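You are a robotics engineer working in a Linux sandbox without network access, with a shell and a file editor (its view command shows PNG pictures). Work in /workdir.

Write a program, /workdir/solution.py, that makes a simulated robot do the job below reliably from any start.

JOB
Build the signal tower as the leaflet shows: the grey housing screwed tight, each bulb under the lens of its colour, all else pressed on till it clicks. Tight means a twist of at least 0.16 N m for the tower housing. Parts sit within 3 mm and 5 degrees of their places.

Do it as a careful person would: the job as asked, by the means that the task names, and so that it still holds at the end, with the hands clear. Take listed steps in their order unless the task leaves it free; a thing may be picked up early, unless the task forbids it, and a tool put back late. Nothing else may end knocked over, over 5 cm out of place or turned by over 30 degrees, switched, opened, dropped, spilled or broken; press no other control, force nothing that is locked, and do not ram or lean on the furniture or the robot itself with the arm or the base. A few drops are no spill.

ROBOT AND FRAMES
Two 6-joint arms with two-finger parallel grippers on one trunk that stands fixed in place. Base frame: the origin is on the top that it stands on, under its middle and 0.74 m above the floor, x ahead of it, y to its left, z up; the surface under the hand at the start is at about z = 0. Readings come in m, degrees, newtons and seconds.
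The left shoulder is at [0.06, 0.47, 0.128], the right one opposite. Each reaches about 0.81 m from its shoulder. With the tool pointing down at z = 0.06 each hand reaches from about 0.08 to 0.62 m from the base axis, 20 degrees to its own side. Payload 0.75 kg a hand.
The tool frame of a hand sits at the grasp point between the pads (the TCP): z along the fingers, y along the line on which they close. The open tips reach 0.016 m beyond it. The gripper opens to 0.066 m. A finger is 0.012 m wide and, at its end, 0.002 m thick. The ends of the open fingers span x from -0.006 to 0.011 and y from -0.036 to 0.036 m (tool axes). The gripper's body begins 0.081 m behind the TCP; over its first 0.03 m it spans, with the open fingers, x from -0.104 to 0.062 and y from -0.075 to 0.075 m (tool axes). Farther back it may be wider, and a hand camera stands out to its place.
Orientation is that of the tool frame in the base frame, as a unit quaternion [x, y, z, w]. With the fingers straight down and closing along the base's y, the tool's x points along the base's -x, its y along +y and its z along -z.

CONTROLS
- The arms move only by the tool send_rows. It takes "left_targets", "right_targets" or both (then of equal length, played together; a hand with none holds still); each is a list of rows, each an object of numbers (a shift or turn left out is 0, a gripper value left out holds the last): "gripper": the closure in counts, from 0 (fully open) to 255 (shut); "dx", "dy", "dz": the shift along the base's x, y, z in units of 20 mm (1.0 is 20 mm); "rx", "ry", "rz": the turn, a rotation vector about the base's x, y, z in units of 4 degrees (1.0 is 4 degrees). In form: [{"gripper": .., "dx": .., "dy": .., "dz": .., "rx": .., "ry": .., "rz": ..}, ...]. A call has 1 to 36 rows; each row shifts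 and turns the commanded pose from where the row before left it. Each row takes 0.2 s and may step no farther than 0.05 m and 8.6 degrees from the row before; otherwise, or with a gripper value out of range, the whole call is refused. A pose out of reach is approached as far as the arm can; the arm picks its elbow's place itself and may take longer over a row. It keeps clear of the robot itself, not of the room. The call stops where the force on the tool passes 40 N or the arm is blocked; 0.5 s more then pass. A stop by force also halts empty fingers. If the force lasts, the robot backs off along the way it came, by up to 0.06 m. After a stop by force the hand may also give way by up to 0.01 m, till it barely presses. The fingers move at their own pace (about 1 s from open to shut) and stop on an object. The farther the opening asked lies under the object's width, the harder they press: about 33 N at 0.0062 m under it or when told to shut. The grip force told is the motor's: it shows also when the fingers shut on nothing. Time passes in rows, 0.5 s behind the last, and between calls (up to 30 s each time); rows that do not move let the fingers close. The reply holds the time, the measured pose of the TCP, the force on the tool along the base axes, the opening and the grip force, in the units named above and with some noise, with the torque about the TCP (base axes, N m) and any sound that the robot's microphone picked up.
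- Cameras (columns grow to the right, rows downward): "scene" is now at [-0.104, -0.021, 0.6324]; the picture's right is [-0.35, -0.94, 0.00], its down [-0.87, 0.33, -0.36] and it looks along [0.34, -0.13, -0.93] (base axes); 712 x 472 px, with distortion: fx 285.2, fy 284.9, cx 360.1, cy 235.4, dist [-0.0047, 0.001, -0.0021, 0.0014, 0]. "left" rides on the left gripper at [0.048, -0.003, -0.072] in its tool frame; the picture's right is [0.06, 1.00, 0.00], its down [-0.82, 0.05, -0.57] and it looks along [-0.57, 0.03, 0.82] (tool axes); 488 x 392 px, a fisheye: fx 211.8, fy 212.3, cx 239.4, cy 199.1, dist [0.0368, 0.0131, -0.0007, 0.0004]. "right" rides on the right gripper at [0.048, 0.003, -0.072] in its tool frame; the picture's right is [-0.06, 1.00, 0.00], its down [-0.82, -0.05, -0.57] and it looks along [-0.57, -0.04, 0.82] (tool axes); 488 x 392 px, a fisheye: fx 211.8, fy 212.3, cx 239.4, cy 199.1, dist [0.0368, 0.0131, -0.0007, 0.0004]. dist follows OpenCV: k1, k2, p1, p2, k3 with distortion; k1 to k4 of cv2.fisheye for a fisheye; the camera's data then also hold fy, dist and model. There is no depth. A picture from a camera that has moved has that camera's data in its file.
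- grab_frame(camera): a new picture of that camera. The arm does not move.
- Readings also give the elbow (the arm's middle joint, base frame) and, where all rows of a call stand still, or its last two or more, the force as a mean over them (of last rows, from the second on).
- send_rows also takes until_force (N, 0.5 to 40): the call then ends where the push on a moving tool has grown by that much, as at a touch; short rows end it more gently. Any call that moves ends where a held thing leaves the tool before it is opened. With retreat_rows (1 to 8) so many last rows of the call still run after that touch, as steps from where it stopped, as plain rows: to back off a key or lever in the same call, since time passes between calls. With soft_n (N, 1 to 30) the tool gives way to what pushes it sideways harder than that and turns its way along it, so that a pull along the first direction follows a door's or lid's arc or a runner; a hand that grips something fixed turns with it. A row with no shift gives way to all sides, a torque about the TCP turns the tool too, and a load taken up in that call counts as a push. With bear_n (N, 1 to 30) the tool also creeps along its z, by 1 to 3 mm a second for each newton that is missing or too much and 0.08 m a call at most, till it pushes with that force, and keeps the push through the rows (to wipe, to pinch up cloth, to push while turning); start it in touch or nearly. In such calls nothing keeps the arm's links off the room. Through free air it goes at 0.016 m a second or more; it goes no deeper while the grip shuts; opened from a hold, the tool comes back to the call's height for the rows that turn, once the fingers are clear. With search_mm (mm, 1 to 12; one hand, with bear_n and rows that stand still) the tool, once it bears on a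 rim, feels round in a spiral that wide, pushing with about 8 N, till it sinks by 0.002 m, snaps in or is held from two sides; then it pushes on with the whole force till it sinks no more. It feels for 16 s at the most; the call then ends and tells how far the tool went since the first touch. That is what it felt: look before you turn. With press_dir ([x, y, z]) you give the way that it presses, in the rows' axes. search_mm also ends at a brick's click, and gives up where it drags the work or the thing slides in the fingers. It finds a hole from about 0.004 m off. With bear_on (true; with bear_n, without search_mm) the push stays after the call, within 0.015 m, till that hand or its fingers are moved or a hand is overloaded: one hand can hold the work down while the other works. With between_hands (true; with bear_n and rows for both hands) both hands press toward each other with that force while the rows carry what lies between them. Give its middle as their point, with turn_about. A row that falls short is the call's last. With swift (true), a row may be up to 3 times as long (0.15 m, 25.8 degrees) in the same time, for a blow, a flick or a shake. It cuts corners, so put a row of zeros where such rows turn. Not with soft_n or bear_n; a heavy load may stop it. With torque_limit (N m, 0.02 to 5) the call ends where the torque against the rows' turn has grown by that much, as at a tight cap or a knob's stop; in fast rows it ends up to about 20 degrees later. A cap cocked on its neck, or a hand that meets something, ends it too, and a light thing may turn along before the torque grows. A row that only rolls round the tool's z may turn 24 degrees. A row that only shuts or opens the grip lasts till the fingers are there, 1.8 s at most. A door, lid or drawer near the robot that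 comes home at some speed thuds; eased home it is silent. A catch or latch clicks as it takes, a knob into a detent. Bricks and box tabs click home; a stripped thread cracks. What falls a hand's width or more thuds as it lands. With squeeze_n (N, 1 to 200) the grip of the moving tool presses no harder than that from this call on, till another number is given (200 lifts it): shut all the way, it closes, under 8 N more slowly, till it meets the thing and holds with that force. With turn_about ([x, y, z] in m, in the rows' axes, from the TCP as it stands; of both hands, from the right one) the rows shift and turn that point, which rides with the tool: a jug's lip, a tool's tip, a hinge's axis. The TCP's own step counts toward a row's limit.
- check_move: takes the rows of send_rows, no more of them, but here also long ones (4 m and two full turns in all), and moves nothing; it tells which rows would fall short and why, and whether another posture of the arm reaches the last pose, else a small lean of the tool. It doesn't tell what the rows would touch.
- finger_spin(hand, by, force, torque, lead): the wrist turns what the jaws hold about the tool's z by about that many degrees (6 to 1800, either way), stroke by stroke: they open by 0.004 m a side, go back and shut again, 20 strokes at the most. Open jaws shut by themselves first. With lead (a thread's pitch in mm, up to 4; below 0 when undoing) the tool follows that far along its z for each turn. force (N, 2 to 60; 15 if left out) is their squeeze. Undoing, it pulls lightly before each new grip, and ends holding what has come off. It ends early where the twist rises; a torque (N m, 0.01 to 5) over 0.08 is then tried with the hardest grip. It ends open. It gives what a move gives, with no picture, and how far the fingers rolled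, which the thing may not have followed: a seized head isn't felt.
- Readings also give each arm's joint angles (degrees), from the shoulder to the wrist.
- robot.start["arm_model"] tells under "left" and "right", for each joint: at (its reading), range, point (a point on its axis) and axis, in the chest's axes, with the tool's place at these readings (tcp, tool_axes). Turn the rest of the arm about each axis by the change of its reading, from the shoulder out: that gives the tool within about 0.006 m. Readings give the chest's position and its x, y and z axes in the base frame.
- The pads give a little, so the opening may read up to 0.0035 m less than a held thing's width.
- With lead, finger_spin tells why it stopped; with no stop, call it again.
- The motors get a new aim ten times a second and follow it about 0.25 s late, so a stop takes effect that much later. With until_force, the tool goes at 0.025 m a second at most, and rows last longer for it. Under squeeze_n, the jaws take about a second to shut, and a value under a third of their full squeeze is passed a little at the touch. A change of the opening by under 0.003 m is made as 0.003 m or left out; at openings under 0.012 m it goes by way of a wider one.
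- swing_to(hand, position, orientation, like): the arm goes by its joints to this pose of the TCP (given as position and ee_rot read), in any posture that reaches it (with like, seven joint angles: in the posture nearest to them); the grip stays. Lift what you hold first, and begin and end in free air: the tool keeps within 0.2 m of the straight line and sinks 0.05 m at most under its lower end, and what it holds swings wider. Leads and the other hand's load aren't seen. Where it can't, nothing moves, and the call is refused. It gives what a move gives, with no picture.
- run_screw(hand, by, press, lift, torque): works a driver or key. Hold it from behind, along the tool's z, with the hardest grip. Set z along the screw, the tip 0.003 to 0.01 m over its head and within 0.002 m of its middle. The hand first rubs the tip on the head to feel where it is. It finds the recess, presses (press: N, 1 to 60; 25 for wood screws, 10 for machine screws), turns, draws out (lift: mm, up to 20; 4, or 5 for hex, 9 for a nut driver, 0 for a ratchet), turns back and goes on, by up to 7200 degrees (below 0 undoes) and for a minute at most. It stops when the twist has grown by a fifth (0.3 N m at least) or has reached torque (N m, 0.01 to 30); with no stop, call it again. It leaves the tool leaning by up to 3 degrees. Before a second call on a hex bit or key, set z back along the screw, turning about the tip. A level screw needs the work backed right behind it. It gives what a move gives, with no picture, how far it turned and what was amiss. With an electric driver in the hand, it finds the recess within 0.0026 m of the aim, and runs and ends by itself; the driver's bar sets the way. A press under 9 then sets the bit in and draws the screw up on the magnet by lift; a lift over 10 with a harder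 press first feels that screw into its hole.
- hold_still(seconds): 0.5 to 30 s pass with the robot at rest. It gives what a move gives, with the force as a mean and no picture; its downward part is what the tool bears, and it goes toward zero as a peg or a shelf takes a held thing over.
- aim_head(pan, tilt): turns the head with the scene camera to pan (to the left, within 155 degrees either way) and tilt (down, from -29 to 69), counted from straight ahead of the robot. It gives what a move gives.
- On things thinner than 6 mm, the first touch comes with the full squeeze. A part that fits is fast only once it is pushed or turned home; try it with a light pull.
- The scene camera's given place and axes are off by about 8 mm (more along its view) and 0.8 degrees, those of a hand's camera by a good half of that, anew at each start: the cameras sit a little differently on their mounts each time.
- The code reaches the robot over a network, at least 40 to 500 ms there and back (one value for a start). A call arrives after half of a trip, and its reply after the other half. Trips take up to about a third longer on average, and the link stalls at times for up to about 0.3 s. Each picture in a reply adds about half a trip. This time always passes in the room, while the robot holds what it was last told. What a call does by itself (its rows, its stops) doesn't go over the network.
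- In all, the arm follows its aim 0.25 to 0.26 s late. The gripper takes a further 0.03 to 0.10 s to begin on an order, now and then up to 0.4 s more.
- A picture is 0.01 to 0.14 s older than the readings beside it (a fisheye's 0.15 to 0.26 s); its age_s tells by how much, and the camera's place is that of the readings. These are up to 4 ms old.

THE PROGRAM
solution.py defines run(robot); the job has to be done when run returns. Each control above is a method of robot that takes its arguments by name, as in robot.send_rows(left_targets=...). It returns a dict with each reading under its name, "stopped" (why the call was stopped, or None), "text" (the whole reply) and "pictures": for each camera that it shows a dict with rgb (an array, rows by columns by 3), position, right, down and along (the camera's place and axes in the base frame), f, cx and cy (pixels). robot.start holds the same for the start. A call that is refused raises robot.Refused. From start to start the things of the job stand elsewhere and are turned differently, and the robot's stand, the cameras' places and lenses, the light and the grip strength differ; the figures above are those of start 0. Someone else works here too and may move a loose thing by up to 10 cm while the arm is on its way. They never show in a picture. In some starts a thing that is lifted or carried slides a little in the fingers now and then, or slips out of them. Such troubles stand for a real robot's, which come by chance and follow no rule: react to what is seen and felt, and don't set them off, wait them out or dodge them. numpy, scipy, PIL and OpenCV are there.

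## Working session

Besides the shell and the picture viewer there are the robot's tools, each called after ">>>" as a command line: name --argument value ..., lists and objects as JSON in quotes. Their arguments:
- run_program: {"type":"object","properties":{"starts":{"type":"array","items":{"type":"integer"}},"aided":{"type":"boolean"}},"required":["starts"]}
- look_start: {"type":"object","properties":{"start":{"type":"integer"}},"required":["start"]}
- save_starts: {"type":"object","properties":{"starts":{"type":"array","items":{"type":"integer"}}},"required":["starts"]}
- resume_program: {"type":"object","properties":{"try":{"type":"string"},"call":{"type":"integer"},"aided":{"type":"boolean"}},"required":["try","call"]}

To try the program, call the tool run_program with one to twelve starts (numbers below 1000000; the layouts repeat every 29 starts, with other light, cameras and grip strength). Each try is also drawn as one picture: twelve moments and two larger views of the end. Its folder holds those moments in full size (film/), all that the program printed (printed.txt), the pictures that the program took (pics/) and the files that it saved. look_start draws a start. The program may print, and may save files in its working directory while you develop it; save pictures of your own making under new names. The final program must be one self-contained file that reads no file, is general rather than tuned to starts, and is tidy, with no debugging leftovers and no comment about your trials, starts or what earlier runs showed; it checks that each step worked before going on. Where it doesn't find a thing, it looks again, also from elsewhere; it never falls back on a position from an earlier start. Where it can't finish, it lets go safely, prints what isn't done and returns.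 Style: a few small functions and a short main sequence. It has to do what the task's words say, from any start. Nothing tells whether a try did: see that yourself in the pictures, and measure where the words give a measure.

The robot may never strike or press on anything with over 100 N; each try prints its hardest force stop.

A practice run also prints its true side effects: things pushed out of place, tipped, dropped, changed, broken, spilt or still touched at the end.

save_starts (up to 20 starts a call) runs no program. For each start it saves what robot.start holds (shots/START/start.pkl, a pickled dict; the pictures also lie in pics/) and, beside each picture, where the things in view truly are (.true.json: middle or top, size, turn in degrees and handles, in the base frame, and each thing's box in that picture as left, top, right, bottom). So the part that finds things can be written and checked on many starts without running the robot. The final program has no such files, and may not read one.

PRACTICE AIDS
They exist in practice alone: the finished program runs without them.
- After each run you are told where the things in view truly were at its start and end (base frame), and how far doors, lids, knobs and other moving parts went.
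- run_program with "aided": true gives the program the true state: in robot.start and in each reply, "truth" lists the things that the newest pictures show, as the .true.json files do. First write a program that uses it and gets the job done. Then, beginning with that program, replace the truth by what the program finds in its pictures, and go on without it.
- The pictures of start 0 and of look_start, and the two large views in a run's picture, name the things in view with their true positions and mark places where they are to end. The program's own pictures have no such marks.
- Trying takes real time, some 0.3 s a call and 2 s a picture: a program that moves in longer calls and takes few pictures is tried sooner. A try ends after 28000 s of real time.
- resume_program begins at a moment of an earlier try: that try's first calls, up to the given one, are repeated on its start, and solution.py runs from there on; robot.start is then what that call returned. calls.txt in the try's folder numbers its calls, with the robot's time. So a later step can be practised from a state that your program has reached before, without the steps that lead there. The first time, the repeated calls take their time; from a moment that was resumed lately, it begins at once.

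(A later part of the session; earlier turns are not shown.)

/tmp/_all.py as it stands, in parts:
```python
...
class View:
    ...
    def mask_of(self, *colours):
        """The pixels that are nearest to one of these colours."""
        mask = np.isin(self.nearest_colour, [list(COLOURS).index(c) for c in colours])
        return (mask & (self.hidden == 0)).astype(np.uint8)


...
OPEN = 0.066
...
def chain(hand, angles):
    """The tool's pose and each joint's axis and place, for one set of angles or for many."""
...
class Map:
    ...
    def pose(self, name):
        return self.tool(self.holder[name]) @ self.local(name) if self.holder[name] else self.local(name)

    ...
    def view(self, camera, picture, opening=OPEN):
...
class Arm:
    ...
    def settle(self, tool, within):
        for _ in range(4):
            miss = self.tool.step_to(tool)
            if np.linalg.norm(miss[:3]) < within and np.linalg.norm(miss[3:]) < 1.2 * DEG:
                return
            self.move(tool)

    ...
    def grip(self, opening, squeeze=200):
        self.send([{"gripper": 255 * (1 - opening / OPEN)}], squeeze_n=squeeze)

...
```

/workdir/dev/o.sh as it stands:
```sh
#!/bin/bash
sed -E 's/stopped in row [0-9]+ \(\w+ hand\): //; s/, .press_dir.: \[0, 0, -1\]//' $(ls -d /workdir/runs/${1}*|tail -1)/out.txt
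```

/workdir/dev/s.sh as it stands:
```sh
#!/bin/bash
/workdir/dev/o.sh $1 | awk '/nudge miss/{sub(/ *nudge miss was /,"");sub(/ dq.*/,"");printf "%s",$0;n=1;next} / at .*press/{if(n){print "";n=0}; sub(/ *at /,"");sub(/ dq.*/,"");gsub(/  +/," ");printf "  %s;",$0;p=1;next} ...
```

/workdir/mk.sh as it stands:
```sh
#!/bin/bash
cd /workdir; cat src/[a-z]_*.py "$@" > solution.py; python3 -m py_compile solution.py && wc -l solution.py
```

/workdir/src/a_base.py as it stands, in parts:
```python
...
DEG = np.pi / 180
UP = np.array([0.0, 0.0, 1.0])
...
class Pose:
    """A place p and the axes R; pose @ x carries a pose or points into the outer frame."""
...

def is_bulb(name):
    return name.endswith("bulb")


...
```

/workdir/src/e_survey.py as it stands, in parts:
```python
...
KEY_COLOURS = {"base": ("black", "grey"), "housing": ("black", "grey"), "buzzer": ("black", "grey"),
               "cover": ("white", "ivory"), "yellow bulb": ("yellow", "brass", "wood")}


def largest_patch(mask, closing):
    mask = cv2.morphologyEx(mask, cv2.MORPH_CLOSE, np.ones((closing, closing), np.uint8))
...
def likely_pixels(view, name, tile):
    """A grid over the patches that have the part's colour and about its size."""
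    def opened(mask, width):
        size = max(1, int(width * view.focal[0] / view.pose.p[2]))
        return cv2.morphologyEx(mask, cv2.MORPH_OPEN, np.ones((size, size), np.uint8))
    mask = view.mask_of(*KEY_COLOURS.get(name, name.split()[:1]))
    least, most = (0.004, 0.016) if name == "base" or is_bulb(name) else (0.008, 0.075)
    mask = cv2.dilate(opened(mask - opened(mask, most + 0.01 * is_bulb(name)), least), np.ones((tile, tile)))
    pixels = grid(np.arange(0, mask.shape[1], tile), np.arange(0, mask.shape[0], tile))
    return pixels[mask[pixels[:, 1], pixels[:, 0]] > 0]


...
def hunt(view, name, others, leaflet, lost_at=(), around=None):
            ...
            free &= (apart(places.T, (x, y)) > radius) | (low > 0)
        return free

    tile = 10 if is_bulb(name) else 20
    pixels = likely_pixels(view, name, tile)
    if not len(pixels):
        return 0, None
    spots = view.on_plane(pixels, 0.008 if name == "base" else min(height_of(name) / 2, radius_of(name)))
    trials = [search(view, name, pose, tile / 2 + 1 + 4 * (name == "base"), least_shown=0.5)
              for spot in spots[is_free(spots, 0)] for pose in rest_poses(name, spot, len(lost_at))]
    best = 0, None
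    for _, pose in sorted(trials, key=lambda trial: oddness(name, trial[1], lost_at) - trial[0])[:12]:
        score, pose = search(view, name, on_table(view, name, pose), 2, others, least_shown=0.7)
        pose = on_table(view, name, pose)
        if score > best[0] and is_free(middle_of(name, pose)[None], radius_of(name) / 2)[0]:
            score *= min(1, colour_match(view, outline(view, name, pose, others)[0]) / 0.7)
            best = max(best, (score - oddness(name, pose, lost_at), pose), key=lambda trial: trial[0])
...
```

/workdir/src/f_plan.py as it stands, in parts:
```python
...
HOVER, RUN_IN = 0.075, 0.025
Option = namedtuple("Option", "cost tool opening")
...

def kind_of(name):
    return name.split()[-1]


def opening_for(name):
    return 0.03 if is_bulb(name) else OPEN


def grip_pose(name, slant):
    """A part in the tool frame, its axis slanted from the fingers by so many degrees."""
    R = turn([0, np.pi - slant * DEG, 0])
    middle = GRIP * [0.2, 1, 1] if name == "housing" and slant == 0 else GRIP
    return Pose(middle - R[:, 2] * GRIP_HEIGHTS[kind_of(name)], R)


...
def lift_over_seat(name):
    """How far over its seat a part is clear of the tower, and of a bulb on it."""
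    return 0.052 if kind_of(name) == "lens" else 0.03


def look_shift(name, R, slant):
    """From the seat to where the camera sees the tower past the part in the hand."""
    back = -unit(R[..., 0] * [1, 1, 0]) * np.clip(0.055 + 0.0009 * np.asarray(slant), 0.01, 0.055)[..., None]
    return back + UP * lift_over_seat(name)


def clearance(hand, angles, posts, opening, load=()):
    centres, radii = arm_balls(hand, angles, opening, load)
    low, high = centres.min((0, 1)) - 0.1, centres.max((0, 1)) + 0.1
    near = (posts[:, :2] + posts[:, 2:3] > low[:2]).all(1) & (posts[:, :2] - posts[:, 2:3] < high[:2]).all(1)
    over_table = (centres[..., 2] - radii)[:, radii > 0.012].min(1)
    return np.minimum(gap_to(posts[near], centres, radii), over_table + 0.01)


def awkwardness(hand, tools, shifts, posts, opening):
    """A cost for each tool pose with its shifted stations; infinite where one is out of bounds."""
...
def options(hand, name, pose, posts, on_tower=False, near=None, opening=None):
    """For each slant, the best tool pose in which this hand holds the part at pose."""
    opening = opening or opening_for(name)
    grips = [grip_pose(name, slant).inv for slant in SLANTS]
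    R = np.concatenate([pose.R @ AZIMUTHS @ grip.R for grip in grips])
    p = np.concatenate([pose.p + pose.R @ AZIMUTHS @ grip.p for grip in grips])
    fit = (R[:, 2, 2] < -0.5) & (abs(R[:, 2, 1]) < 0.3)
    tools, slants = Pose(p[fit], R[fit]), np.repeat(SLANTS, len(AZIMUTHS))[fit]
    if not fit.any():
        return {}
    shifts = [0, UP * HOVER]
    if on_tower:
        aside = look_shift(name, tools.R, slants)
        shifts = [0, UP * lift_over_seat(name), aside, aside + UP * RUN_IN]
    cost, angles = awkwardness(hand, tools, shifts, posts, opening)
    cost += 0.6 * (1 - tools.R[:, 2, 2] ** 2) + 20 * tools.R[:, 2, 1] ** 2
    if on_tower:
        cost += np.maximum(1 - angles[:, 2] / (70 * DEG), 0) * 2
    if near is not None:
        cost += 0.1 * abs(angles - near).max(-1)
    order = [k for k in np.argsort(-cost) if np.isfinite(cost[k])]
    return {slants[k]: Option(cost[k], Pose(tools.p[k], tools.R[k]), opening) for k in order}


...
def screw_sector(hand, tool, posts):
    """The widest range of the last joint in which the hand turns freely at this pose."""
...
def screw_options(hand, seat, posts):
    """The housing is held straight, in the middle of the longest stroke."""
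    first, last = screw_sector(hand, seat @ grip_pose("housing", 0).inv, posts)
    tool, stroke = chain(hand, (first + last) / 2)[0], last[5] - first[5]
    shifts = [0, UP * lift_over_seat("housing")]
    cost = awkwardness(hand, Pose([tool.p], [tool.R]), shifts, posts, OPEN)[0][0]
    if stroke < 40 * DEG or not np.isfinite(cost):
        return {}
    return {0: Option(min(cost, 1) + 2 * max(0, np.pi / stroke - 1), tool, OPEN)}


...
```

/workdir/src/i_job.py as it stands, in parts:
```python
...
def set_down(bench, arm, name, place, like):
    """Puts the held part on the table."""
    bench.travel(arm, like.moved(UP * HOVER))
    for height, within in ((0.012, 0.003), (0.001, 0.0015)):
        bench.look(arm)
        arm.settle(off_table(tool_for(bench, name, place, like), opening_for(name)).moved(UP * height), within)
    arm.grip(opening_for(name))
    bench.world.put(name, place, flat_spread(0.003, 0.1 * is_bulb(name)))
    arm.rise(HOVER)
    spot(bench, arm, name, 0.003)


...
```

View /workdir/v/a.png

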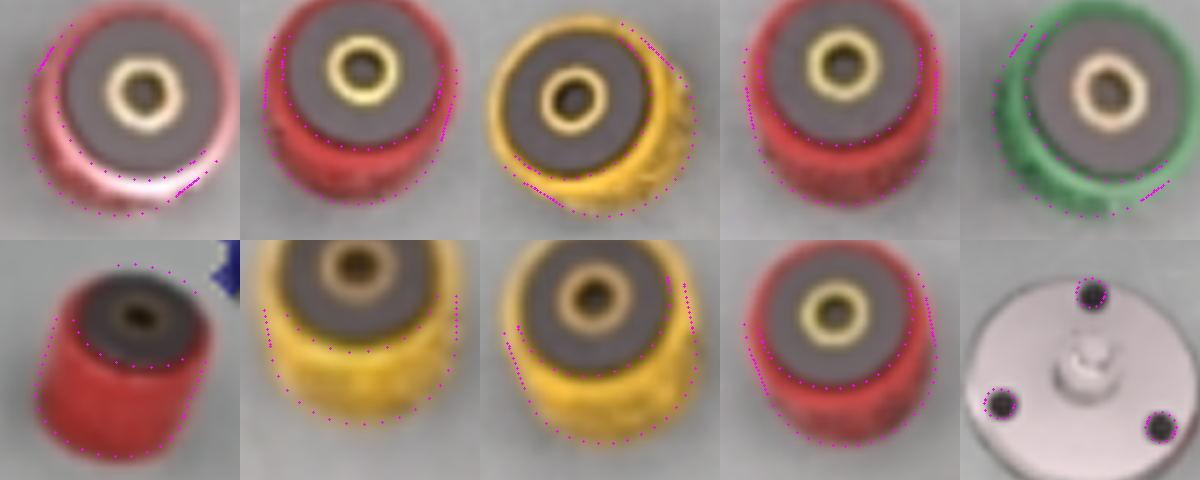

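```bash
cd /workdir; python3 - <<'E'
def sub(path,a,b):
    s=open(path).read(); assert s.count(a)==1,(path,a,s.count(a)); open(path,'w').write(s.replace(a,b))
sub('src/e_survey.py','''    """A grid over the patches that have the part's colour and about its size."""
    def opened(mask, width):
        size = max(1, int(width * view.focal[0] / view.pose.p[2]))
        return cv2.morphologyEx(mask, cv2.MORPH_OPEN, np.ones((size, size), np.uint8))
    mask = view.mask_of(*KEY_COLOURS.get(name, name.split()[:1]))
    least, most = (0.004, 0.016) if name == "base" or is_bulb(name) else (0.008, 0.075)
    mask = cv2.dilate(opened(mask - opened(mask, most + 0.01 * is_bulb(name)), least), np.ones((tile, tile)))
''','''    """A grid over and around the patches that have the part's colour and about its size."""
    def square(width, more=0):
        return np.ones((max(1, int(width * view.focal[0] / view.pose.p[2])) + more,) * 2, np.uint8)

    least, most, around = PATCH_SIZES.get(kind_of(name), (0.008, 0.075, 0.02))
    mask = view.mask_of(*KEY_COLOURS.get(name, name.split()[:1]))
    mask = mask - cv2.morphologyEx(mask, cv2.MORPH_OPEN, square(most))
    mask = cv2.dilate(cv2.morphologyEx(mask, cv2.MORPH_OPEN, square(least)), square(around, tile))
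''')
sub('src/e_survey.py','''"yellow bulb": ("yellow", "brass", "wood")}
''','''"yellow bulb": ("yellow", "brass", "wood")}
# The least and the greatest width of such a patch, and twice its distance from the part's middle.
PATCH_SIZES = {"base": (0.004, 0.016, 0.05), "bulb": (0.004, 0.026, 0.008), "lens": (0.005, 0.075, 0.04)}
''')
sub('src/e_survey.py','''tile / 2 + 1 + 4 * (name == "base"), least''','''tile / 2 + 1, least''')
sub('src/f_plan.py','''def kind_of(name):
    return name.split()[-1]


''','')
sub('src/a_base.py','''def is_bulb(name):
    return name.endswith("bulb")
''','''def kind_of(name):
    return name.split()[-1]


def is_bulb(name):
    return kind_of(name) == "bulb"
''')
sub('src/f_plan.py','''def clearance(hand''','''def tower_stations(name, R, slant):
    """The shifts from the seat at which the hand stops on its way in."""
    aside = look_shift(name, R, slant)
    return [0, UP * lift_over_seat(name), aside, aside + UP * RUN_IN]


def clearance(hand''')
sub('src/f_plan.py','''    shifts = [0, UP * HOVER]
    if on_tower:
        aside = look_shift(name, tools.R, slants)
        shifts = [0, UP * lift_over_seat(name), aside, aside + UP * RUN_IN]
''','''    shifts = tower_stations(name, tools.R, slants) if on_tower else [0, UP * HOVER]
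''')
sub('src/f_plan.py','''    """The housing is held straight, in the middle of the longest stroke."""
    first, last = screw_sector(hand, seat @ grip_pose("housing", 0).inv, posts)
    tool, stroke = chain(hand, (first + last) / 2)[0], last[5] - first[5]
    shifts = [0, UP * lift_over_seat("housing")]
    cost = awkwardness(hand, Pose([tool.p], [tool.R]), shifts, posts, OPEN)[0][0]
    if stroke < 40 * DEG or not np.isfinite(cost):
        return {}
    return {0: Option(min(cost, 1) + 2 * max(0, np.pi / stroke - 1), tool, OPEN)}
''','''    """The housing is held straight, and set on within the longest stroke, best near its middle."""
    first, last = screw_sector(hand, seat @ grip_pose("housing", 0).inv, posts)
    tools, stroke = chain(hand, np.linspace(first, last, 15)[2:-2])[0], last[5] - first[5]
    cost = awkwardness(hand, tools, tower_stations("housing", tools.R, 0), posts, OPEN)[0]
    k = np.argmin(cost + 0.3 * np.linspace(-1, 1, len(cost)) ** 2)
    if stroke < 40 * DEG or not np.isfinite(cost[k]):
        return {}
    return {0: Option(min(cost[k], 1) + 2 * max(0, np.pi / stroke - 1), Pose(tools.p[k], tools.R[k]), OPEN)}
''')
sub('src/i_job.py','''    arm.grip(opening_for(name))
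    for _ in range(2):
        if arm.popped:
            arm.grip(0)
''','''    home = arm.tool
    arm.grip(opening_for(name))
    for _ in range(2):
        if arm.popped:
            arm.settle(home, 0.0015)
            arm.grip(0)
''')
E
cat dev/t_plan.py | sed -n 1,60p | cut -c1-200; export OMP_NUM_THREADS=1 OPENBLAS_NUM_THREADS=1; time python3 dev/t_light.py "[1007,1044,1024,1072,1099,1023,1096,1055,1074,28,1114,1027,1087,1051]"
```

```text
import sys; sys.path.insert(0,'dev'); from load import *
import numpy as np,time,os
g=load('[a-f]_*.py'); globals().update(g)
ORDER=["green lens","yellow lens","red lens","housing","buzzer","cover","base","green bulb","yellow bulb","red bulb"]
def tname(n): return 'tower '+n if n in('housing','buzzer','cover') else n
def layout(s):
    st=pickle.load(open(f'shots/{s}/start.pkl','rb')); m=Map(st); v=m.view('scene',st['pictures']['scene']); T={}
    for c in ('left','right','scene'): T.update({t['name']:t for t in json.load(open(f'shots/{s}/pics/000_{c}.true.json'))['things']})
    L=find_leaflet(v); found=[]
    for n in ORDER:
        sc,p=hunt(v,n,found,L)
        if sc>0.6: found.append((n,p))
    F=dict(found); off=np.median([T[tname(n)]['centre'][:2]-middle_of(n,p)[:2] for n,p in found if tname(n) in T],axis=0)
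    P={'base':standing(F['base'].p[:2]+off)}
    for n in ORDER:
        if tname(n) in T:
            t=T[tname(n)]
            P[n]=lying(n,t['centre'],bearing(F[n].axis) if n in F else 0) if is_bulb(n) else standing(t['centre'])
    t=T.get('signal tower leaflet'); fixed=robot_posts()+[[b[0]+off[0],b[1]+off[1],*b[2:]] for b in find_block(v)[0]]
    if t:
        a=(t['yaw']+90)*DEG; back=np.array([np.cos(a),np.sin(a)]); fixed+=leaflet_posts(Leaflet(np.array(t['centre'][:2])-back*0.096,np.array([-back[1],back[0]]),back,0.21))
    return {n:(p.p,p.R) for n,p in P.items()},fixed
if not os.path.exists('dev/layouts.pkl'): pickle.dump([layout(s) for s in range(29)],open('dev/layouts.pkl','wb'))
LAY=pickle.load(open('dev/layouts.pkl','rb'))
SEATS={"housing":22,"green bulb":60.3,"green lens":62,"yellow bulb":100.3,"yellow lens":102,"red bulb":140.3,"red lens":142,"buzzer":182,"cover":208}
PARK=np.array([0,-25,110,0,95,0])*DEG
for s in eval(sys.argv[1]):
    P,fixed=LAY[s]; P={n:Pose(*v) for n,v in P.items()}; tower=['base']; out=[]; t0=time.time()
    P['base']=P['base'].moved(np.array(eval(os.environ.get('OFF','[0,0,0]')))*MM)
    for n,z in SEATS.items():
        seat=Pose([*P['base'].p[:2],z*MM])
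        for k in range(3):
            if n not in P: out.append(n+' ?'); break
            posts=np.array(fixed+[part_post(a,p) for a,p in P.items() if a!=n]); off=np.array(fixed+[part_post(a,p) for a,p in P.items() if a!=n and a not in tower])
            pl=plan_move(n,P[n],seat,{h:posts for h in SHOULDERS},{h:off for h in SHOULDERS},{h:PARK for h in SHOULDERS},{})
            if not np.isfinite(pl.cost): out.append('**%s FAIL**'%n); break
            out.append('%s%d%s%s%s'%(pl.hand[0],pl.slant,'T'*int(pl.opening<opening_for(n)),'(%.0f)'%pl.cost if pl.cost>3.2 and not pl.stage else '','>' if pl.stage else ''))
            if not pl.stage: break
            P[n]=pl.stage
        P[n]=seat; tower.append(n)
    print(s,np.round(P['base'].p[:2],2),' '.join(out).replace('> ','>'),'%.0fs'%(time.time()-t0))
1007 21 red lens 0.14/643 vis1.0
1099 26 green lens 0.73/9 vis1.0|mount right 0.82
1023 8 base 0.79 [ 0.07 -0.05]
1096 23 red lens 0.35/9 vis1.0
1074 1 L True False
1114 12 buzzer 0.77/9 vis1.0
1051 7 yellow bulb 0.70/10 vis1.0
real	1m9.112s
user	1m8.066s
sys	0m0.521s
```

```bash
cd /workdir; export OMP_NUM_THREADS=1 OPENBLAS_NUM_THREADS=1; python3 dev/t_plan.py "range(29)" | cut -c1-150
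```

```text
0 [ 0.17 -0.05] r0 l-58 r30 l-52 l-15 l-58 r-15 l30 r-15 1s
1 [0.27 0.  ] r0 l90>l58 r-15 l58 l-15 l58 r15 l30 r-30 1s
2 [0.12 0.1 ] l0 l70>l58 l0 r58 l-15 l110>l58 l-15 l15 r30 1s
3 [ 0.27 -0.  ] l0 l-70>l-58 r-15 l58 r-15 l-58 r-30 l15 l-30 0s
4 [0.22 0.05] l0 l-45(4) l0 l58 l0 l58 l-15 l15 r30 1s
5 [0.17 0.1 ] l-45>l0 l58 l0 l58 l-15 l-52 l-15 l0 l-30 1s
6 [0.22 0.15] l0 l70>l58 r45 l58 l0 l58 l-15 l0 l0 1s
7 [0.27 0.  ] r0 l-58 r-15 l-58 l15 l110>r58 l-30 l15 r30 0s
8 [ 0.07 -0.05] r0 l58 r0 r110>r-52 l30 l58 r-15 l-30 r-15 1s
9 [ 0.22 -0.05] r0 r58 r0 r58 l15 l110>l-52 r-15 r0 r-15 1s
10 [ 0.27 -0.  ] r-15>r0 r58 r-15 r58 l-15 l-52 l15 r-30 r30 0s
11 [0.22 0.05] l0 l-70>r58 r-15 l-110>r58 l0 l90>l58 l15 l-15 r-30 1s
12 [0.17 0.05] r0 l90>l58 r-15 l-58(5) l0 l-58 l-15 l30 r30 1s
13 [0.22 0.15] l0 l58 r45 l58 l-15 l58 l-15 l0 r-45 0s
14 [0.17 0.1 ] l0 l58 l-30 l-45T(6) l0 l-52 l0 l15 r30 1s
15 [0.12 0.05] l0 l-128>r-52 r15 l-58 r-15 l90>l58 l-15 l15 r-30 1s
16 [ 0.17 -0.  ] l0 l-90>l-58 r-15 l-58 r-15 l58 r-15 l15 l-15 1s
17 [0.22 0.05] r0 r-90>l52 r-15 l-52 l0 l-58 l0 l0 r30 1s
18 [0.22 0.15] l0 l58 r45 r128>l52 l15 l90>l58 l-15 l0 l0 1s
19 [0.27 0.1 ] l0 l58 r-30 l-52 l0 l-58 l-30 l15 l-45 0s
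20 [ 0.17 -0.1 ] r0 l-52 r-15 l90>l-52 l30 r110>l52 r-15 r-15 r15 1s
21 [0.17 0.01] r0 l-58 r0 l-58 l-15 l-52 r-15 l-15 r-15 0s
22 [0.17 0.15] l0 l58 l-30 l58 l15 l110>r-52 l-15 l0 l0 1s
23 [0.27 0.1 ] l0 l-90>l58 l15 l-58 l0 l58 r-45 l0 l-45 0s
24 [0.27 0.1 ] r0>l0 l-52 r30 l90>r-52 l-15 l58 l0 l-15 l-15 1s
25 [0.17 0.1 ] r0>l0 l-58 l0 l58(3) l0 l58 l0 l0 l-30 1s
26 [0.12 0.1 ] r0T l52 r-30 l58(4) l0 l-52 l-15 l15 r30 1s
27 [0.12 0.05] r0 l-45 r-15 l58 l0 r58 l0 l15 r-30 0s
28 [0.27 0.1 ] r0>l0 l58 r30 l110>r-52 l30 l90>l58 l0 l-15 r-45 1s
```

```bash
cd /workdir; ./mk.sh dev/tail.py; du -sh runs; df -h . | tail -1
```

```text
1998 solution.py
1.4G	runs
/dev/vda        252G  3.4G   78G   5% /
```

>>> run_program --starts '[2056,2049,2030,2035,2036,2037,2040,2041,2042,2043,2044,2047]' --aided true

```text
start 2056: the program ran to its end; ended at 680 s after 333 calls; force stops 0; side effects: none; picture: runs/039_start2056/film.png
truly, at the start (base frame, m): tower housing middle [0.173, -0.33, 0.023], turned 82.0 degrees; green bulb middle [0.073, 0.161, 0.008], turned 33.0 degrees; green lens middle [0.017, -0.109, 0.023], turned -80.0 degrees; yellow bulb middle [0.281, 0.139, 0.008], turned 14.0 degrees; yellow lens middle [0.269, 0.072, 0.023], turned 159.0 degrees; red bulb middle [0.069, 0.278, 0.008], turned 49.0 degrees; red lens middle [0.171, -0.106, 0.023], turned -125.0 degrees; tower buzzer middle [0.157, 0.01, 0.016], turned -143.0 degrees; tower cover middle [0.155, -0.246, 0.009], turned -153.0 degrees; bulb block middle [0.14, 0.315, 0.008], turned -90.0 degrees; signal tower leaflet middle [0.48, 0.107, 0.133], turned -92.0 degrees
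truly, at the end (base frame, m): tower housing middle [0.12, 0.1, 0.045], turned 3.0 degrees; green bulb middle [0.073, 0.161, 0.008], turned 33.0 degrees; green lens middle [0.017, -0.109, 0.023], turned -80.0 degrees; yellow bulb middle [0.281, 0.139, 0.008], turned 14.0 degrees; yellow lens middle [0.269, 0.072, 0.023], turned 159.0 degrees; red bulb middle [0.069, 0.278, 0.008], turned 49.0 degrees; red lens middle [0.171, -0.106, 0.023], turned -125.0 degrees; tower buzzer middle [0.157, 0.01, 0.016], turned -143.0 degrees; tower cover middle [0.155, -0.246, 0.009], turned -153.0 degrees; bulb block middle [0.14, 0.315, 0.008], turned -90.0 degrees; signal tower leaflet middle [0.48, 0.107, 0.133], turned -92.0 degrees
Mishap: the right arm fell short.
Mishap: the housing is nowhere to be seen.
Mishap: the housing is nowhere to be seen.
Mishap: the housing is nowhere to be seen.
Mishap: the housing is nowhere to be seen.
Mishap: the housing is nowhere to be seen.
Mishap: the housing is nowhere to be seen.
Mishap: the housing is nowhere to be seen.
Mishap: the housing is nowhere to be seen.
Mishap: the housing is nowhere to be seen.
Mishap: the housing is nowhere to be seen.
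Mishap: the housing is nowhere to be seen.
Not finished: the housing could not be fitted. Parts still to be fitted: housing, green bulb, green lens, yellow bulb, yellow lens, red bulb, red lens, buzzer, cover.

start 2049: the program ran to its end; ended at 610 s after 351 calls; force stops 2, the hardest at 41 N; side effects: none; picture: runs/039_start2049/film.png
truly, at the start (base frame, m): tower housing middle [0.111, -0.09, 0.023], turned 29.0 degrees; green bulb middle [0.149, 0.098, 0.008], turned -2.0 degrees; green lens middle [0.427, -0.225, 0.023], turned 112.0 degrees; yellow bulb middle [0.356, 0.353, 0.008], turned 140.0 degrees; yellow lens middle [0.408, 0.149, 0.023], turned -8.0 degrees; red bulb middle [0.209, 0.218, 0.008], turned 140.0 degrees; red lens middle [0.442, -0.027, 0.023], turned -83.0 degrees; tower buzzer middle [0.27, 0.492, 0.016], turned 164.0 degrees; tower cover middle [0.309, -0.166, 0.009], turned 180.0 degrees; bulb block middle [0.29, 0.315, 0.008], turned -90.0 degrees; signal tower leaflet middle [0.624, 0.016, 0.133], turned -83.0 degrees
truly, at the end (base frame, m): tower housing middle [0.27, 0.1, 0.045], turned 48.0 degrees; green lens middle [0.27, 0.1, 0.085], turned -173.0 degrees; yellow lens middle [0.27, 0.1, 0.125], turned 7.0 degrees; red lens middle [0.27, 0.1, 0.165], turned -98.0 degrees; tower buzzer middle [0.27, 0.1, 0.198], turned 17.0 degrees; tower cover middle [0.27, 0.1, 0.217], turned 164.0 degrees; bulb block middle [0.29, 0.315, 0.008], turned -90.0 degrees
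Mishap: stopped in row 5 (left hand): the held thing left the tool; the commanded pose is now the measured one.
Mishap: the housing is not where it was.
The signal tower is built.

start 2030: the program ran to its end; ended at 602 s after 347 calls; force stops 1, the hardest at 40 N; side effects: none; picture: runs/039_start2030/film.png
truly, at the start (base frame, m): tower housing middle [0.303, -0.266, 0.023], turned -167.0 degrees; green bulb middle [0.267, 0.174, 0.008], turned 125.0 degrees; green lens middle [0.222, -0.426, 0.023], turned -154.0 degrees; yellow bulb middle [0.318, 0.194, 0.008], turned -87.0 degrees; yellow lens middle [0.057, 0.109, 0.023], turned 149.0 degrees; red bulb middle [0.247, 0.095, 0.008], turned 133.0 degrees; red lens middle [0.061, -0.114, 0.023], turned -180.0 degrees; tower buzzer middle [0.093, 0.245, 0.016], turned 70.0 degrees; tower cover middle [0.303, -0.003, 0.009], turned 44.0 degrees; signal tower leaflet middle [0.491, -0.172, 0.133], turned -98.0 degrees
truly, at the end (base frame, m): tower housing middle [0.17, -0.05, 0.045], turned -137.0 degrees; green lens middle [0.17, -0.05, 0.085], turned -154.0 degrees; yellow lens middle [0.17, -0.05, 0.125], turned 165.0 degrees; red lens middle [0.17, -0.05, 0.165], turned 165.0 degrees; tower buzzer middle [0.17, -0.05, 0.198], turned -170.0 degrees; tower cover middle [0.17, -0.05, 0.217], turned 29.0 degrees; signal tower leaflet middle [0.491, -0.172, 0.133], turned -98.0 degrees; bulb block middle [0.19, 0.165, 0.008], turned -90.0 degrees
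Mishap: the cover is not in the fingers as it should be.
Mishap: the cover is not in the fingers as it should be.
The signal tower is built.

start 2035: the program ran to its end; ended at 659 s after 316 calls; force stops 0; side effects: none; picture: runs/039_start2035/film.png
truly, at the start (base frame, m): tower housing middle [0.3, -0.199, 0.023], turned -157.0 degrees; green bulb middle [0.22, 0.166, 0.008], turned -87.0 degrees; green lens middle [0.197, -0.037, 0.023], turned -10.0 degrees; yellow bulb middle [0.291, 0.186, 0.008], turned -42.0 degrees; yellow lens middle [0.381, 0.153, 0.023], turned 144.0 degrees; red bulb middle [0.206, 0.455, 0.008], turned -133.0 degrees; red lens middle [0.357, -0.01, 0.023], turned -177.0 degrees; tower buzzer middle [0.062, 0.187, 0.016], turned 82.0 degrees; tower cover middle [0.122, -0.173, 0.009], turned 3.0 degrees; signal tower leaflet middle [0.538, -0.039, 0.133], turned -87.0 degrees; bulb block middle [0.19, 0.315, 0.008], turned -90.0 degrees
truly, at the end (base frame, m): tower housing middle [0.17, 0.1, 0.045], turned -6.0 degrees; green bulb middle [0.22, 0.166, 0.008], turned -87.0 degrees; green lens middle [0.197, -0.037, 0.023], turned -10.0 degrees; yellow bulb middle [0.291, 0.186, 0.008], turned -42.0 degrees; yellow lens middle [0.381, 0.153, 0.023], turned 144.0 degrees; red bulb middle [0.206, 0.455, 0.008], turned -133.0 degrees; red lens middle [0.357, -0.01, 0.023], turned -177.0 degrees; tower buzzer middle [0.062, 0.187, 0.016], turned 82.0 degrees; tower cover middle [0.122, -0.173, 0.009], turned 3.0 degrees; bulb block middle [0.19, 0.315, 0.008], turned -90.0 degrees
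Mishap: the right arm fell short.
Mishap: the housing is nowhere to be seen.
Mishap: the housing is nowhere to be seen.
Mishap: the housing is nowhere to be seen.
Mishap: the housing is nowhere to be seen.
Mishap: the housing is nowhere to be seen.
Mishap: the housing is not where it was.
Mishap: the housing is nowhere to be seen.
Mishap: the housing is nowhere to be seen.
Mishap: the housing is nowhere to be seen.
Mishap: the housing is nowhere to be seen.
Mishap: the housing is nowhere to be seen.
Not finished: the housing could not be fitted. Parts still to be fitted: housing, green bulb, green lens, yellow bulb, yellow lens, red bulb, red lens, buzzer, cover.

start 2036: the program ran to its end; ended at 559 s after 358 calls; force stops 2, the hardest at 40 N; side effects: none; picture: runs/039_start2036/film.png
truly, at the start (base frame, m): tower housing middle [0.286, -0.056, 0.023], turned -164.0 degrees; green bulb middle [0.294, 0.264, 0.008], turned 63.0 degrees; green lens middle [0.304, -0.202, 0.023], turned 140.0 degrees; yellow bulb middle [0.274, 0.011, 0.008], turned -72.0 degrees; yellow lens middle [0.122, 0.116, 0.023], turned 96.0 degrees; red bulb middle [0.361, 0.227, 0.008], turned -152.0 degrees; red lens middle [0.416, 0.053, 0.023], turned 21.0 degrees; tower buzzer middle [0.335, 0.164, 0.016], turned 25.0 degrees; tower cover middle [0.14, 0.004, 0.009], turned 5.0 degrees; signal tower leaflet middle [0.588, 0.202, 0.133], turned -94.0 degrees; bulb block middle [0.24, 0.365, 0.008], turned -90.0 degrees
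truly, at the end (base frame, m): tower housing middle [0.22, 0.15, 0.045], turned 88.0 degrees; green lens middle [0.22, 0.15, 0.085], turned 80.0 degrees; yellow lens middle [0.22, 0.15, 0.125], turned 96.0 degrees; red lens middle [0.22, 0.15, 0.165], turned -9.0 degrees; tower buzzer middle [0.22, 0.15, 0.198], turned -3.0 degrees; tower cover middle [0.22, 0.15, 0.217], turned 20.0 degrees; bulb block middle [0.24, 0.365, 0.008], turned -90.0 degrees; signal tower leaflet middle [0.588, 0.202, 0.133], turned -94.0 degrees
The signal tower is built.

start 2037: the program ran to its end; ended at 533 s after 352 calls; force stops 1, the hardest at 40 N; side effects: none; picture: runs/039_start2037/film.png
truly, at the start (base frame, m): tower housing middle [0.244, -0.101, 0.023], turned -44.0 degrees; green bulb middle [0.41, 0.18, 0.008], turned 126.0 degrees; green lens middle [0.258, -0.211, 0.023], turned -113.0 degrees; yellow bulb middle [0.404, 0.392, 0.008], turned 31.0 degrees; yellow lens middle [0.102, 0.29, 0.023], turned 24.0 degrees; red bulb middle [0.294, 0.077, 0.008], turned 54.0 degrees; red lens middle [0.414, -0.058, 0.023], turned 171.0 degrees; tower buzzer middle [0.431, 0.261, 0.016], turned 149.0 degrees; tower cover middle [0.402, -0.286, 0.009], turned -113.0 degrees; bulb block middle [0.29, 0.215, 0.008], turned -90.0 degrees; signal tower leaflet middle [0.637, 0.025, 0.133], turned -95.0 degrees
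truly, at the end (base frame, m): tower housing middle [0.27, 0.0, 0.045], turned -36.0 degrees; green lens middle [0.27, 0.0, 0.085], turned -98.0 degrees; yellow lens middle [0.27, 0.0, 0.125], turned 159.0 degrees; red lens middle [0.27, 0.0, 0.165], turned 155.0 degrees; tower buzzer middle [0.27, 0.0, 0.198], turned -76.0 degrees; tower cover middle [0.27, 0.0, 0.217], turned 158.0 degrees; bulb block middle [0.29, 0.215, 0.008], turned -90.0 degrees
Mishap: the green bulb is not where it was.
The signal tower is built.

start 2040: the program ran to its end; ended at 549 s after 351 calls; force stops 2, the hardest at 41 N; side effects: none; picture: runs/039_start2040/film.png
truly, at the start (base frame, m): tower housing middle [0.403, 0.008, 0.023], turned 68.0 degrees; green bulb middle [0.349, -0.137, 0.008], turned 74.0 degrees; green lens middle [0.462, -0.126, 0.023], turned 163.0 degrees; yellow bulb middle [0.28, 0.144, 0.008], turned -18.0 degrees; yellow lens middle [0.391, 0.313, 0.023], turned -44.0 degrees; red bulb middle [0.376, -0.053, 0.008], turned -151.0 degrees; red lens middle [0.36, 0.099, 0.023], turned 111.0 degrees; tower buzzer middle [0.208, 0.088, 0.016], turned 49.0 degrees; tower cover middle [0.116, -0.292, 0.009], turned -149.0 degrees; bulb block middle [0.303, 0.235, 0.008], turned -97.0 degrees; signal tower leaflet middle [0.632, 0.011, 0.133], turned -89.0 degrees
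truly, at the end (base frame, m): tower housing middle [0.27, 0.0, 0.045], turned 13.0 degrees; green lens middle [0.27, 0.0, 0.085], turned -167.0 degrees; yellow lens middle [0.27, 0.0, 0.125], turned -74.0 degrees; red lens middle [0.27, 0.0, 0.165], turned -54.0 degrees; tower buzzer middle [0.27, 0.0, 0.198], turned 94.0 degrees; tower cover middle [0.27, 0.0, 0.217], turned -29.0 degrees; bulb block middle [0.303, 0.235, 0.008], turned -97.0 degrees
Mishap: the green bulb is not where it was.
The signal tower is built.

start 2041: the program ran to its end; ended at 672 s after 383 calls; force stops 1, the hardest at 40 N; side effects: none; picture: runs/039_start2041/film.png
truly, at the start (base frame, m): tower housing middle [0.347, 0.138, 0.023], turned 75.0 degrees; green bulb middle [0.151, 0.299, 0.008], turned 70.0 degrees; green lens middle [0.348, -0.065, 0.023], turned 95.0 degrees; yellow bulb middle [0.429, 0.338, 0.008], turned -172.0 degrees; yellow lens middle [0.141, 0.176, 0.023], turned -165.0 degrees; red bulb middle [0.36, 0.455, 0.008], turned -1.0 degrees; red lens middle [0.141, -0.002, 0.023], turned -143.0 degrees; tower buzzer middle [0.344, 0.244, 0.016], turned 86.0 degrees; tower cover middle [0.345, -0.141, 0.009], turned -82.0 degrees; bulb block middle [0.24, 0.265, 0.008], turned -90.0 degrees; signal tower leaflet middle [0.578, 0.118, 0.133], turned -90.0 degrees
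truly, at the end (base frame, m): tower housing middle [0.22, 0.05, 0.045], turned 144.0 degrees; green lens middle [0.22, 0.05, 0.085], turned 109.0 degrees; yellow lens middle [0.22, 0.05, 0.125], turned -165.0 degrees; red lens middle [0.22, 0.05, 0.165], turned 154.0 degrees; tower buzzer middle [0.22, 0.05, 0.198], turned 55.0 degrees; tower cover middle [0.22, 0.05, 0.217], turned -95.0 degrees; bulb block middle [0.24, 0.265, 0.008], turned -90.0 degrees
Mishap: stopped in row 6 (left hand): the held thing left the tool; the commanded pose is now the measured one.
Mishap: the yellow bulb is not where it was.
The signal tower is built.

start 2042: the program ran to its end; ended at 620 s after 342 calls; force stops 1, the hardest at 40 N; side effects: none; picture: runs/039_start2042/film.png
truly, at the start (base frame, m): tower housing middle [0.22, -0.079, 0.023], turned 10.0 degrees; green bulb middle [0.185, 0.128, 0.008], turned -93.0 degrees; green lens middle [0.36, -0.078, 0.023], turned 33.0 degrees; yellow bulb middle [0.139, 0.338, 0.008], turned 111.0 degrees; yellow lens middle [0.341, 0.29, 0.023], turned -159.0 degrees; red bulb middle [0.267, 0.264, 0.008], turned -145.0 degrees; red lens middle [0.263, 0.15, 0.023], turned -169.0 degrees; tower buzzer middle [0.031, 0.335, 0.016], turned 45.0 degrees; tower cover middle [0.298, -0.282, 0.009], turned -90.0 degrees; signal tower leaflet middle [0.532, 0.179, 0.133], turned -94.0 degrees; bulb block middle [0.19, 0.265, 0.008], turned -90.0 degrees
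truly, at the end (base frame, m): tower housing middle [0.17, 0.05, 0.045], turned 86.0 degrees; green lens middle [0.17, 0.05, 0.085], turned 63.0 degrees; yellow lens middle [0.17, 0.05, 0.125], turned 170.0 degrees; red lens middle [0.17, 0.05, 0.165], turned 161.0 degrees; tower buzzer middle [0.17, 0.05, 0.198], turned 178.0 degrees; tower cover middle [0.17, 0.05, 0.217], turned 90.0 degrees; bulb block middle [0.19, 0.265, 0.008], turned -90.0 degrees; signal tower leaflet middle [0.532, 0.179, 0.133], turned -94.0 degrees
Mishap: the yellow bulb is not where it was.
The signal tower is built.

start 2043: the program ran to its end; ended at 497 s after 308 calls; force stops 1, the hardest at 40 N; side effects: none; picture: runs/039_start2043/film.png
truly, at the start (base frame, m): tower housing middle [0.132, 0.03, 0.023], turned -166.0 degrees; green bulb middle [0.243, 0.002, 0.008], turned -72.0 degrees; green lens middle [0.251, -0.273, 0.023], turned -127.0 degrees; yellow bulb middle [0.135, 0.262, 0.008], turned -5.0 degrees; yellow lens middle [0.406, 0.306, 0.023], turned -120.0 degrees; red bulb middle [0.357, 0.423, 0.008], turned 141.0 degrees; red lens middle [0.417, 0.014, 0.023], turned 135.0 degrees; tower buzzer middle [0.323, 0.12, 0.016], turned -128.0 degrees; tower cover middle [0.48, -0.12, 0.009], turned 69.0 degrees; signal tower leaflet middle [0.576, 0.153, 0.133], turned -87.0 degrees; bulb block middle [0.24, 0.365, 0.008], turned -90.0 degrees
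truly, at the end (base frame, m): tower housing middle [0.22, 0.15, 0.045], turned -154.0 degrees; green lens middle [0.22, 0.15, 0.085], turned 83.0 degrees; yellow lens middle [0.22, 0.15, 0.125], turned -150.0 degrees; red lens middle [0.22, 0.15, 0.165], turned 105.0 degrees; tower buzzer middle [0.22, 0.15, 0.198], turned -143.0 degrees; tower cover middle [0.22, 0.15, 0.217], turned 68.0 degrees; bulb block middle [0.24, 0.365, 0.008], turned -90.0 degrees
The signal tower is built.

start 2044: the program ran to its end; ended at 558 s after 344 calls; force stops 2, the hardest at 44 N; side effects: none; picture: runs/039_start2044/film.png
truly, at the start (base frame, m): tower housing middle [0.355, 0.201, 0.023], turned 133.0 degrees; green bulb middle [0.157, 0.165, 0.008], turned -61.0 degrees; green lens middle [0.306, -0.144, 0.023], turned 50.0 degrees; yellow bulb middle [0.274, 0.255, 0.008], turned -54.0 degrees; yellow lens middle [0.297, 0.087, 0.023], turned -77.0 degrees; red bulb middle [0.364, 0.285, 0.008], turned -61.0 degrees; red lens middle [0.236, -0.005, 0.023], turned 117.0 degrees; tower buzzer middle [0.135, 0.275, 0.016], turned -150.0 degrees; tower cover middle [0.197, -0.287, 0.009], turned 147.0 degrees; signal tower leaflet middle [0.523, 0.01, 0.133], turned -87.0 degrees; bulb block middle [0.244, 0.281, 0.008], turned -101.0 degrees
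truly, at the end (base frame, m): tower housing middle [0.17, 0.1, 0.045], turned -149.0 degrees; green lens middle [0.17, 0.1, 0.085], turned 20.0 degrees; yellow lens middle [0.17, 0.1, 0.125], turned -108.0 degrees; red lens middle [0.17, 0.1, 0.165], turned 98.0 degrees; tower buzzer middle [0.17, 0.1, 0.198], turned -69.0 degrees; tower cover middle [0.17, 0.1, 0.217], turned 26.0 degrees; bulb block middle [0.243, 0.281, 0.008], turned -102.0 degrees
The signal tower is built.

start 2047: the program ran to its end; ended at 536 s after 339 calls; force stops 1, the hardest at 40 N; side effects: none; picture: runs/039_start2047/film.png
truly, at the start (base frame, m): tower housing middle [0.123, -0.206, 0.023], turned -65.0 degrees; green bulb middle [0.375, -0.071, 0.008], turned 172.0 degrees; green lens middle [0.315, -0.163, 0.023], turned 146.0 degrees; yellow bulb middle [0.207, 0.459, 0.008], turned 122.0 degrees; yellow lens middle [0.295, -0.022, 0.023], turned -70.0 degrees; red bulb middle [0.328, 0.175, 0.008], turned 114.0 degrees; red lens middle [0.383, 0.271, 0.023], turned -44.0 degrees; tower buzzer middle [0.335, 0.068, 0.016], turned -173.0 degrees; tower cover middle [0.33, -0.252, 0.009], turned -20.0 degrees; bulb block middle [0.24, 0.265, 0.008], turned -90.0 degrees; signal tower leaflet middle [0.585, 0.018, 0.133], turned -95.0 degrees
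truly, at the end (base frame, m): tower housing middle [0.22, 0.05, 0.045], turned 2.0 degrees; green lens middle [0.22, 0.05, 0.085], turned 176.0 degrees; yellow lens middle [0.22, 0.05, 0.125], turned -99.0 degrees; red lens middle [0.22, 0.05, 0.165], turned -89.0 degrees; tower buzzer middle [0.22, 0.05, 0.198], turned -129.0 degrees; tower cover middle [0.22, 0.05, 0.217], turned 145.0 degrees; bulb block middle [0.24, 0.265, 0.008], turned -90.0 degrees
The signal tower is built.
```

```bash
cd /workdir; for r in 2056 2035; do echo == $r; dev/s.sh 039_start$r | head -6 | cut -c1-200; dev/o.sh 039_start$r | grep -B26 -A10 -m1 "fell short" | cut -c1-170; done
```

```text
== 2056
PLAN housing at [ 176.2 -330.6   -0. ] right 0 cost 2.8 None 0.0s
[-0.4 -0.6][-0.4 -0.5]
  [-0. 0. 6.8] tilt [0. 0.1] press 0;
PRINT Mishap: the right arm fell short.
PRINT Mishap: the housing is nowhere to be seen.
PRINT Mishap: the housing is nowhere to be seen.
  #49 t116 r 16r roll<screw_on  F [-0.2 -8.3 -1.3] Tz 0.00 w 65.5 
  #50 t118 r 4r follow<move  F [ 1.2 12.6  2.6] Tz -0.01 w 65.5 
      miss [-0.5  0.9 -1.2] dq [  0  44 -62  17  24  -8] q [  84   52   37    0   90 -165] sync 
  #51 t120 r 1r grip<carry_out {'squeeze_n': 14} F [ 0.7 11.7  1.1] Tz 0.05 w 48.6 
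  #52 t124 r 15r roll<carry_out {'torque_limit': 0.25} F [ 0.5 -2.5 -1.2] Tz 0.06 w 48.6 
  #53 t128 r 16r roll<screw_on  F [ -0.7 -12.2  -2.5] Tz 0.02 w 65.5 
  #54 t130 r 4r follow<move  F [ 1.  11.9  1.3] Tz -0.03 w 65.5 
      miss [ 0.5  0.1 -1.4] dq [ -2   6  14  -8 -22   1] q [  84   52   38    0   90 -165] sync 
  #55 t132 r 1r grip<carry_out {'squeeze_n': 14} F [0.3 5.7 0.5] Tz -0.03 w 48.9 
  #56 t136 r 15r roll<carry_out {'torque_limit': 0.25} F [ -1.1 -14.9  -6.4] Tz 0.08 w 48.9 
  #57 t140 r 16r roll<screw_on  F [-0.6 -8.3 -2.9] Tz -0.03 w 66.0 
  #58 t142 r 3r follow<move  F [ -1.7 -14.9  -3.4] Tz 0.00 w 66.0 
      miss [-0.4  1.   4.8] dq [ 11   3 -97 -17  70  11] q [  84   52   38    0   90 -165] sync 
  #59 t144 r 1r grip<carry_out {'squeeze_n': 14} F [-1.2 -8.6  0.2] Tz 0.03 w 49.7 
  #60 t145 r 15r roll<carry_out {'torque_limit': 0.25} F [-0.1 -2.   0. ] Tz -0.28 w 49.4 the torque grew by the amount asked; the commanded pose is now the measured one
  #61 t147 r 3r roll<screw_on  F [-0.6 -6.4 -1.7] Tz -0.02 w 66.0 
  #62 t149 r 4r follow<move  F [-0.1  6.3  1.2] Tz -0.03 w 66.0 
      miss [-2.9  0.4 -0.6] dq [  35   16  -19  -17   12 -118] q [  84   52   38    0   90 -158] sync [-2.4  0.6 -0.2 -0.  -0.2  1.5]
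  #63 t151 r 1r grip<screw_on  F [ 1.4 17.6  6.7] Tz 0.06 w 48.6 
  #64 t152 r 1r roll<screw_on  F [  0.1 -10.9  -2.7] Tz 0.28 w 48.6 
  #65 t153 r 1r roll<screw_on  F [ 3.  15.3  6.3] Tz 0.30 w 48.6 
  #66 t154 r 1r roll<screw_on  F [ 2.7 15.8  6. ] Tz 0.33 w 48.6 
  #67 t155 r 1r roll<screw_on  F [ 3.3 13.9  5.5] Tz 0.84 w 48.6 
  #68 t157 r 1r grip<carry_out  F [ -1.4 -14.6  -2.4] Tz -0.02 w 65.8 
  #69 t159 r 7r follow<move  F [ 0.3  1.6 -1.7] Tz -0.01 w 65.8 
      miss [ 2.  -3.1 -7.8] dq [  -3 -337  828  -59 -392 -369] q [  84   60   12   -1  108 -147] sync 
PRINT Mishap: the right arm fell short.
  #70 t167 r 35r follow<go  F [ 2.1 -0.7 -0.1] Tz -0.01 w 65.8 
      miss [ 3.2 -1.2 -2.1] dq [-102   65   -9   83  -45 -459] q [  0 -25 110   0  95   0] sync [-0.1 -3.  -0.5 -0.5 -0.2  1.1]
  #71 LOOK scene 0.1s gl:0.85 rl:1.00 yl:1.00 gb:0.99 bas:0.68 buz:1.00 rb:1.00 cov:1.00 yb:1.00
  #73 LOOK scene 0.1s gl:0.94 rl:0.98 yl:1.00 gb:0.99 bas:0.57 buz:1.00 rb:1.00 cov:0.97 yb:1.00
  #75 LOOK scene 0.1s gl:0.88 rl:0.99 yl:1.00 bas:0.70 buz:1.00 gb:1.00 cov:1.00 yb:1.00
  #76 t178 l 17r follow<go  F [ 0.3 -3.9  2.2] Tz -0.01 w 66.0 
      miss [2.9 0.1 0.6] dq [44 -7 -4  9 -1 50] q [-87  -1  96   0  91   3] sync 
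  #77 LOOK left 0.1s yl:0.98 gl:0.83 gb:0.95 rb:0.97 bas:0.58 buz:0.98 yb:1.00 fin:0.89
  #78 t182 l 12r follow<go  F [ 4.6 -7.3  2.6] Tz 0.00 w 66.0 
      miss [ 0.8 -1.1 -1.7] dq [  0  50 -49   3  19 -28] q [-57  28  53   0 103   3] sync 
== 2035
PLAN housing at [ 298.7 -204.7   -0. ] right 0 cost 1.2 None 0.0s
[ 0.9 -0.4][-0.   0.1]
  [0.2 0. 7.3] tilt [-0.2 -0.2] press 0;
PRINT Mishap: the right arm fell short.
PRINT Mishap: the housing is nowhere to be seen.
PRINT Mishap: the housing is nowhere to be seen.
      miss [-0.7  0.4  1.8] dq [  3 -44  50  14 -40 -13] q [  79   55   33    0   93 -165] sync 
  #48 t98 r 1r grip<carry_out {'squeeze_n': 14} F [ 2.8 15.   5.5] Tz 0.03 w 49.2 
  #49 t102 r 15r roll<carry_out {'torque_limit': 0.25} F [ 2.8 17.8  6.2] Tz 0.07 w 49.2 
  #50 t106 r 16r roll<screw_on  F [ -2.  -11.5  -3. ] Tz 0.00 w 65.9 
  #51 t107 r 4r follow<move  F [ 0.6  2.6 -0.6] Tz -0.03 w 65.9 
      miss [-0.4 -0.2  2.2] dq [  1 -26   9   6   9   2] q [  79   55   33    0   92 -165] sync 
  #52 t109 r 1r grip<carry_out {'squeeze_n': 14} F [ -3.8 -19.6  -5.1] Tz 0.00 w 49.6 
  #53 t113 r 15r roll<carry_out {'torque_limit': 0.25} F [ 0.9  3.3 -0.4] Tz 0.03 w 49.6 
  #54 t117 r 16r roll<screw_on  F [-2.5 -9.  -4. ] Tz 0.02 w 65.9 
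  #55 t119 r 4r follow<move  F [ -2.8 -15.   -3.6] Tz -0.02 w 65.9 
      miss [0.2 1.3 5.7] dq [ -1 -21 -68   5  32  25] q [  79   55   33    0   92 -165] sync 
  #56 t120 r 1r grip<carry_out {'squeeze_n': 14} F [1.  4.3 4.2] Tz 0.03 w 49.6 
  #57 t123 r 15r roll<carry_out {'torque_limit': 0.25} F [0.2 3.1 0.2] Tz -0.11 w 49.6 the torque grew by the amount asked; the commanded pose is now the measured one
  #58 t124 r 3r roll<screw_on  F [ 3.8 16.5  1.9] Tz -0.01 w 65.5 
  #59 t126 r 4r follow<move  F [ 2.8 15.4  2.3] Tz -0.01 w 65.5 
      miss [ 2.5 -1.7 -3.1] dq [  -4   42  -20  -70   39 -114] q [ 79  55  33   0  92 -67] sync [ 2.  -1.2 -2.2 -0.6 -0.5  1.1]
  #60 t127 r 1r grip<screw_on  F [ -2.8 -20.3  -4.3] Tz -0.02 w 48.5 
  #61 t128 r 1r roll<screw_on  F [ 4.6 18.9  6.8] Tz 0.20 w 48.5 
  #62 t129 r 1r roll<screw_on  F [ -3.2 -21.6  -4.4] Tz 0.21 w 48.5 
  #63 t130 r 1r roll<screw_on  F [ -2.  -14.7  -4.6] Tz 0.27 w 48.5 
  #64 t131 r 1r roll<screw_on  F [ 4.6 18.9  7. ] Tz 0.34 w 48.5 
  #65 t132 r 1r roll<screw_on  F [1.4 1.2 2.5] Tz 0.35 w 48.5 
  #66 t132 r 1r roll<screw_on  F [ 0.7 -4.6  0.2] Tz 0.80 w 48.5 
  #67 t134 r 1r grip<carry_out  F [-0.6 -1.  -0.9] Tz 0.03 w 65.5 
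  #68 t136 r 7r follow<move  F [1.3 6.8 1.3] Tz 0.01 w 65.5 
      miss [ 0.2 -2.1  1.2] dq [   0 -536 1042  -17 -536  -25] q [ 79  61  11  -1 109 -45] sync 
PRINT Mishap: the right arm fell short.
  #69 t141 r 25r follow<go  F [-0.4  0.4 -6.7] Tz 0.01 w 65.5 
      miss [-1.7 -0.6 -3.1] dq [-42 -18  74  31 -27 -43] q [  0 -25 110   0  95   0] sync [-0.9 -0.4 -1.3 -0.2  0.   0.2]
  #70 LOOK scene 0.1s gl:0.98 rl:1.00 yl:1.00 buz:1.00 cov:1.00 bas:0.59 gb:0.96 yb:0.99 rb:0.99
  #72 LOOK scene 0.1s gl:0.93 rl:0.99 yl:1.00 buz:1.00 bas:0.73 cov:1.00 gb:0.97 yb:1.00 rb:0.99
  #74 LOOK scene 0.1s gl:0.98 rl:1.00 yl:1.00 cov:1.00 buz:1.00 bas:0.70 gb:0.95 yb:1.00
  #75 t151 l 17r follow<go  F [ 0.  -1.4  1.7] Tz 0.00 w 65.9 
      miss [-0.4 -0.   0.8] dq [ -4  16 -32  -3  43 -28] q [-87  -1  96   0  91   3] sync 
  #76 LOOK left 0.1s gl:0.94 yl:0.97 buz:0.89 bas:0.60 gb:0.94 yb:1.00 fin:0.90
  #77 t155 l 12r follow<go  F [ 1.  -3.3  0.5] Tz 0.01 w 65.9 
      miss [-1.5 -0.3 -0.4] dq [-11  15 -15 -14  35 -36] q [-57  28  53   0 103   3] sync 
```

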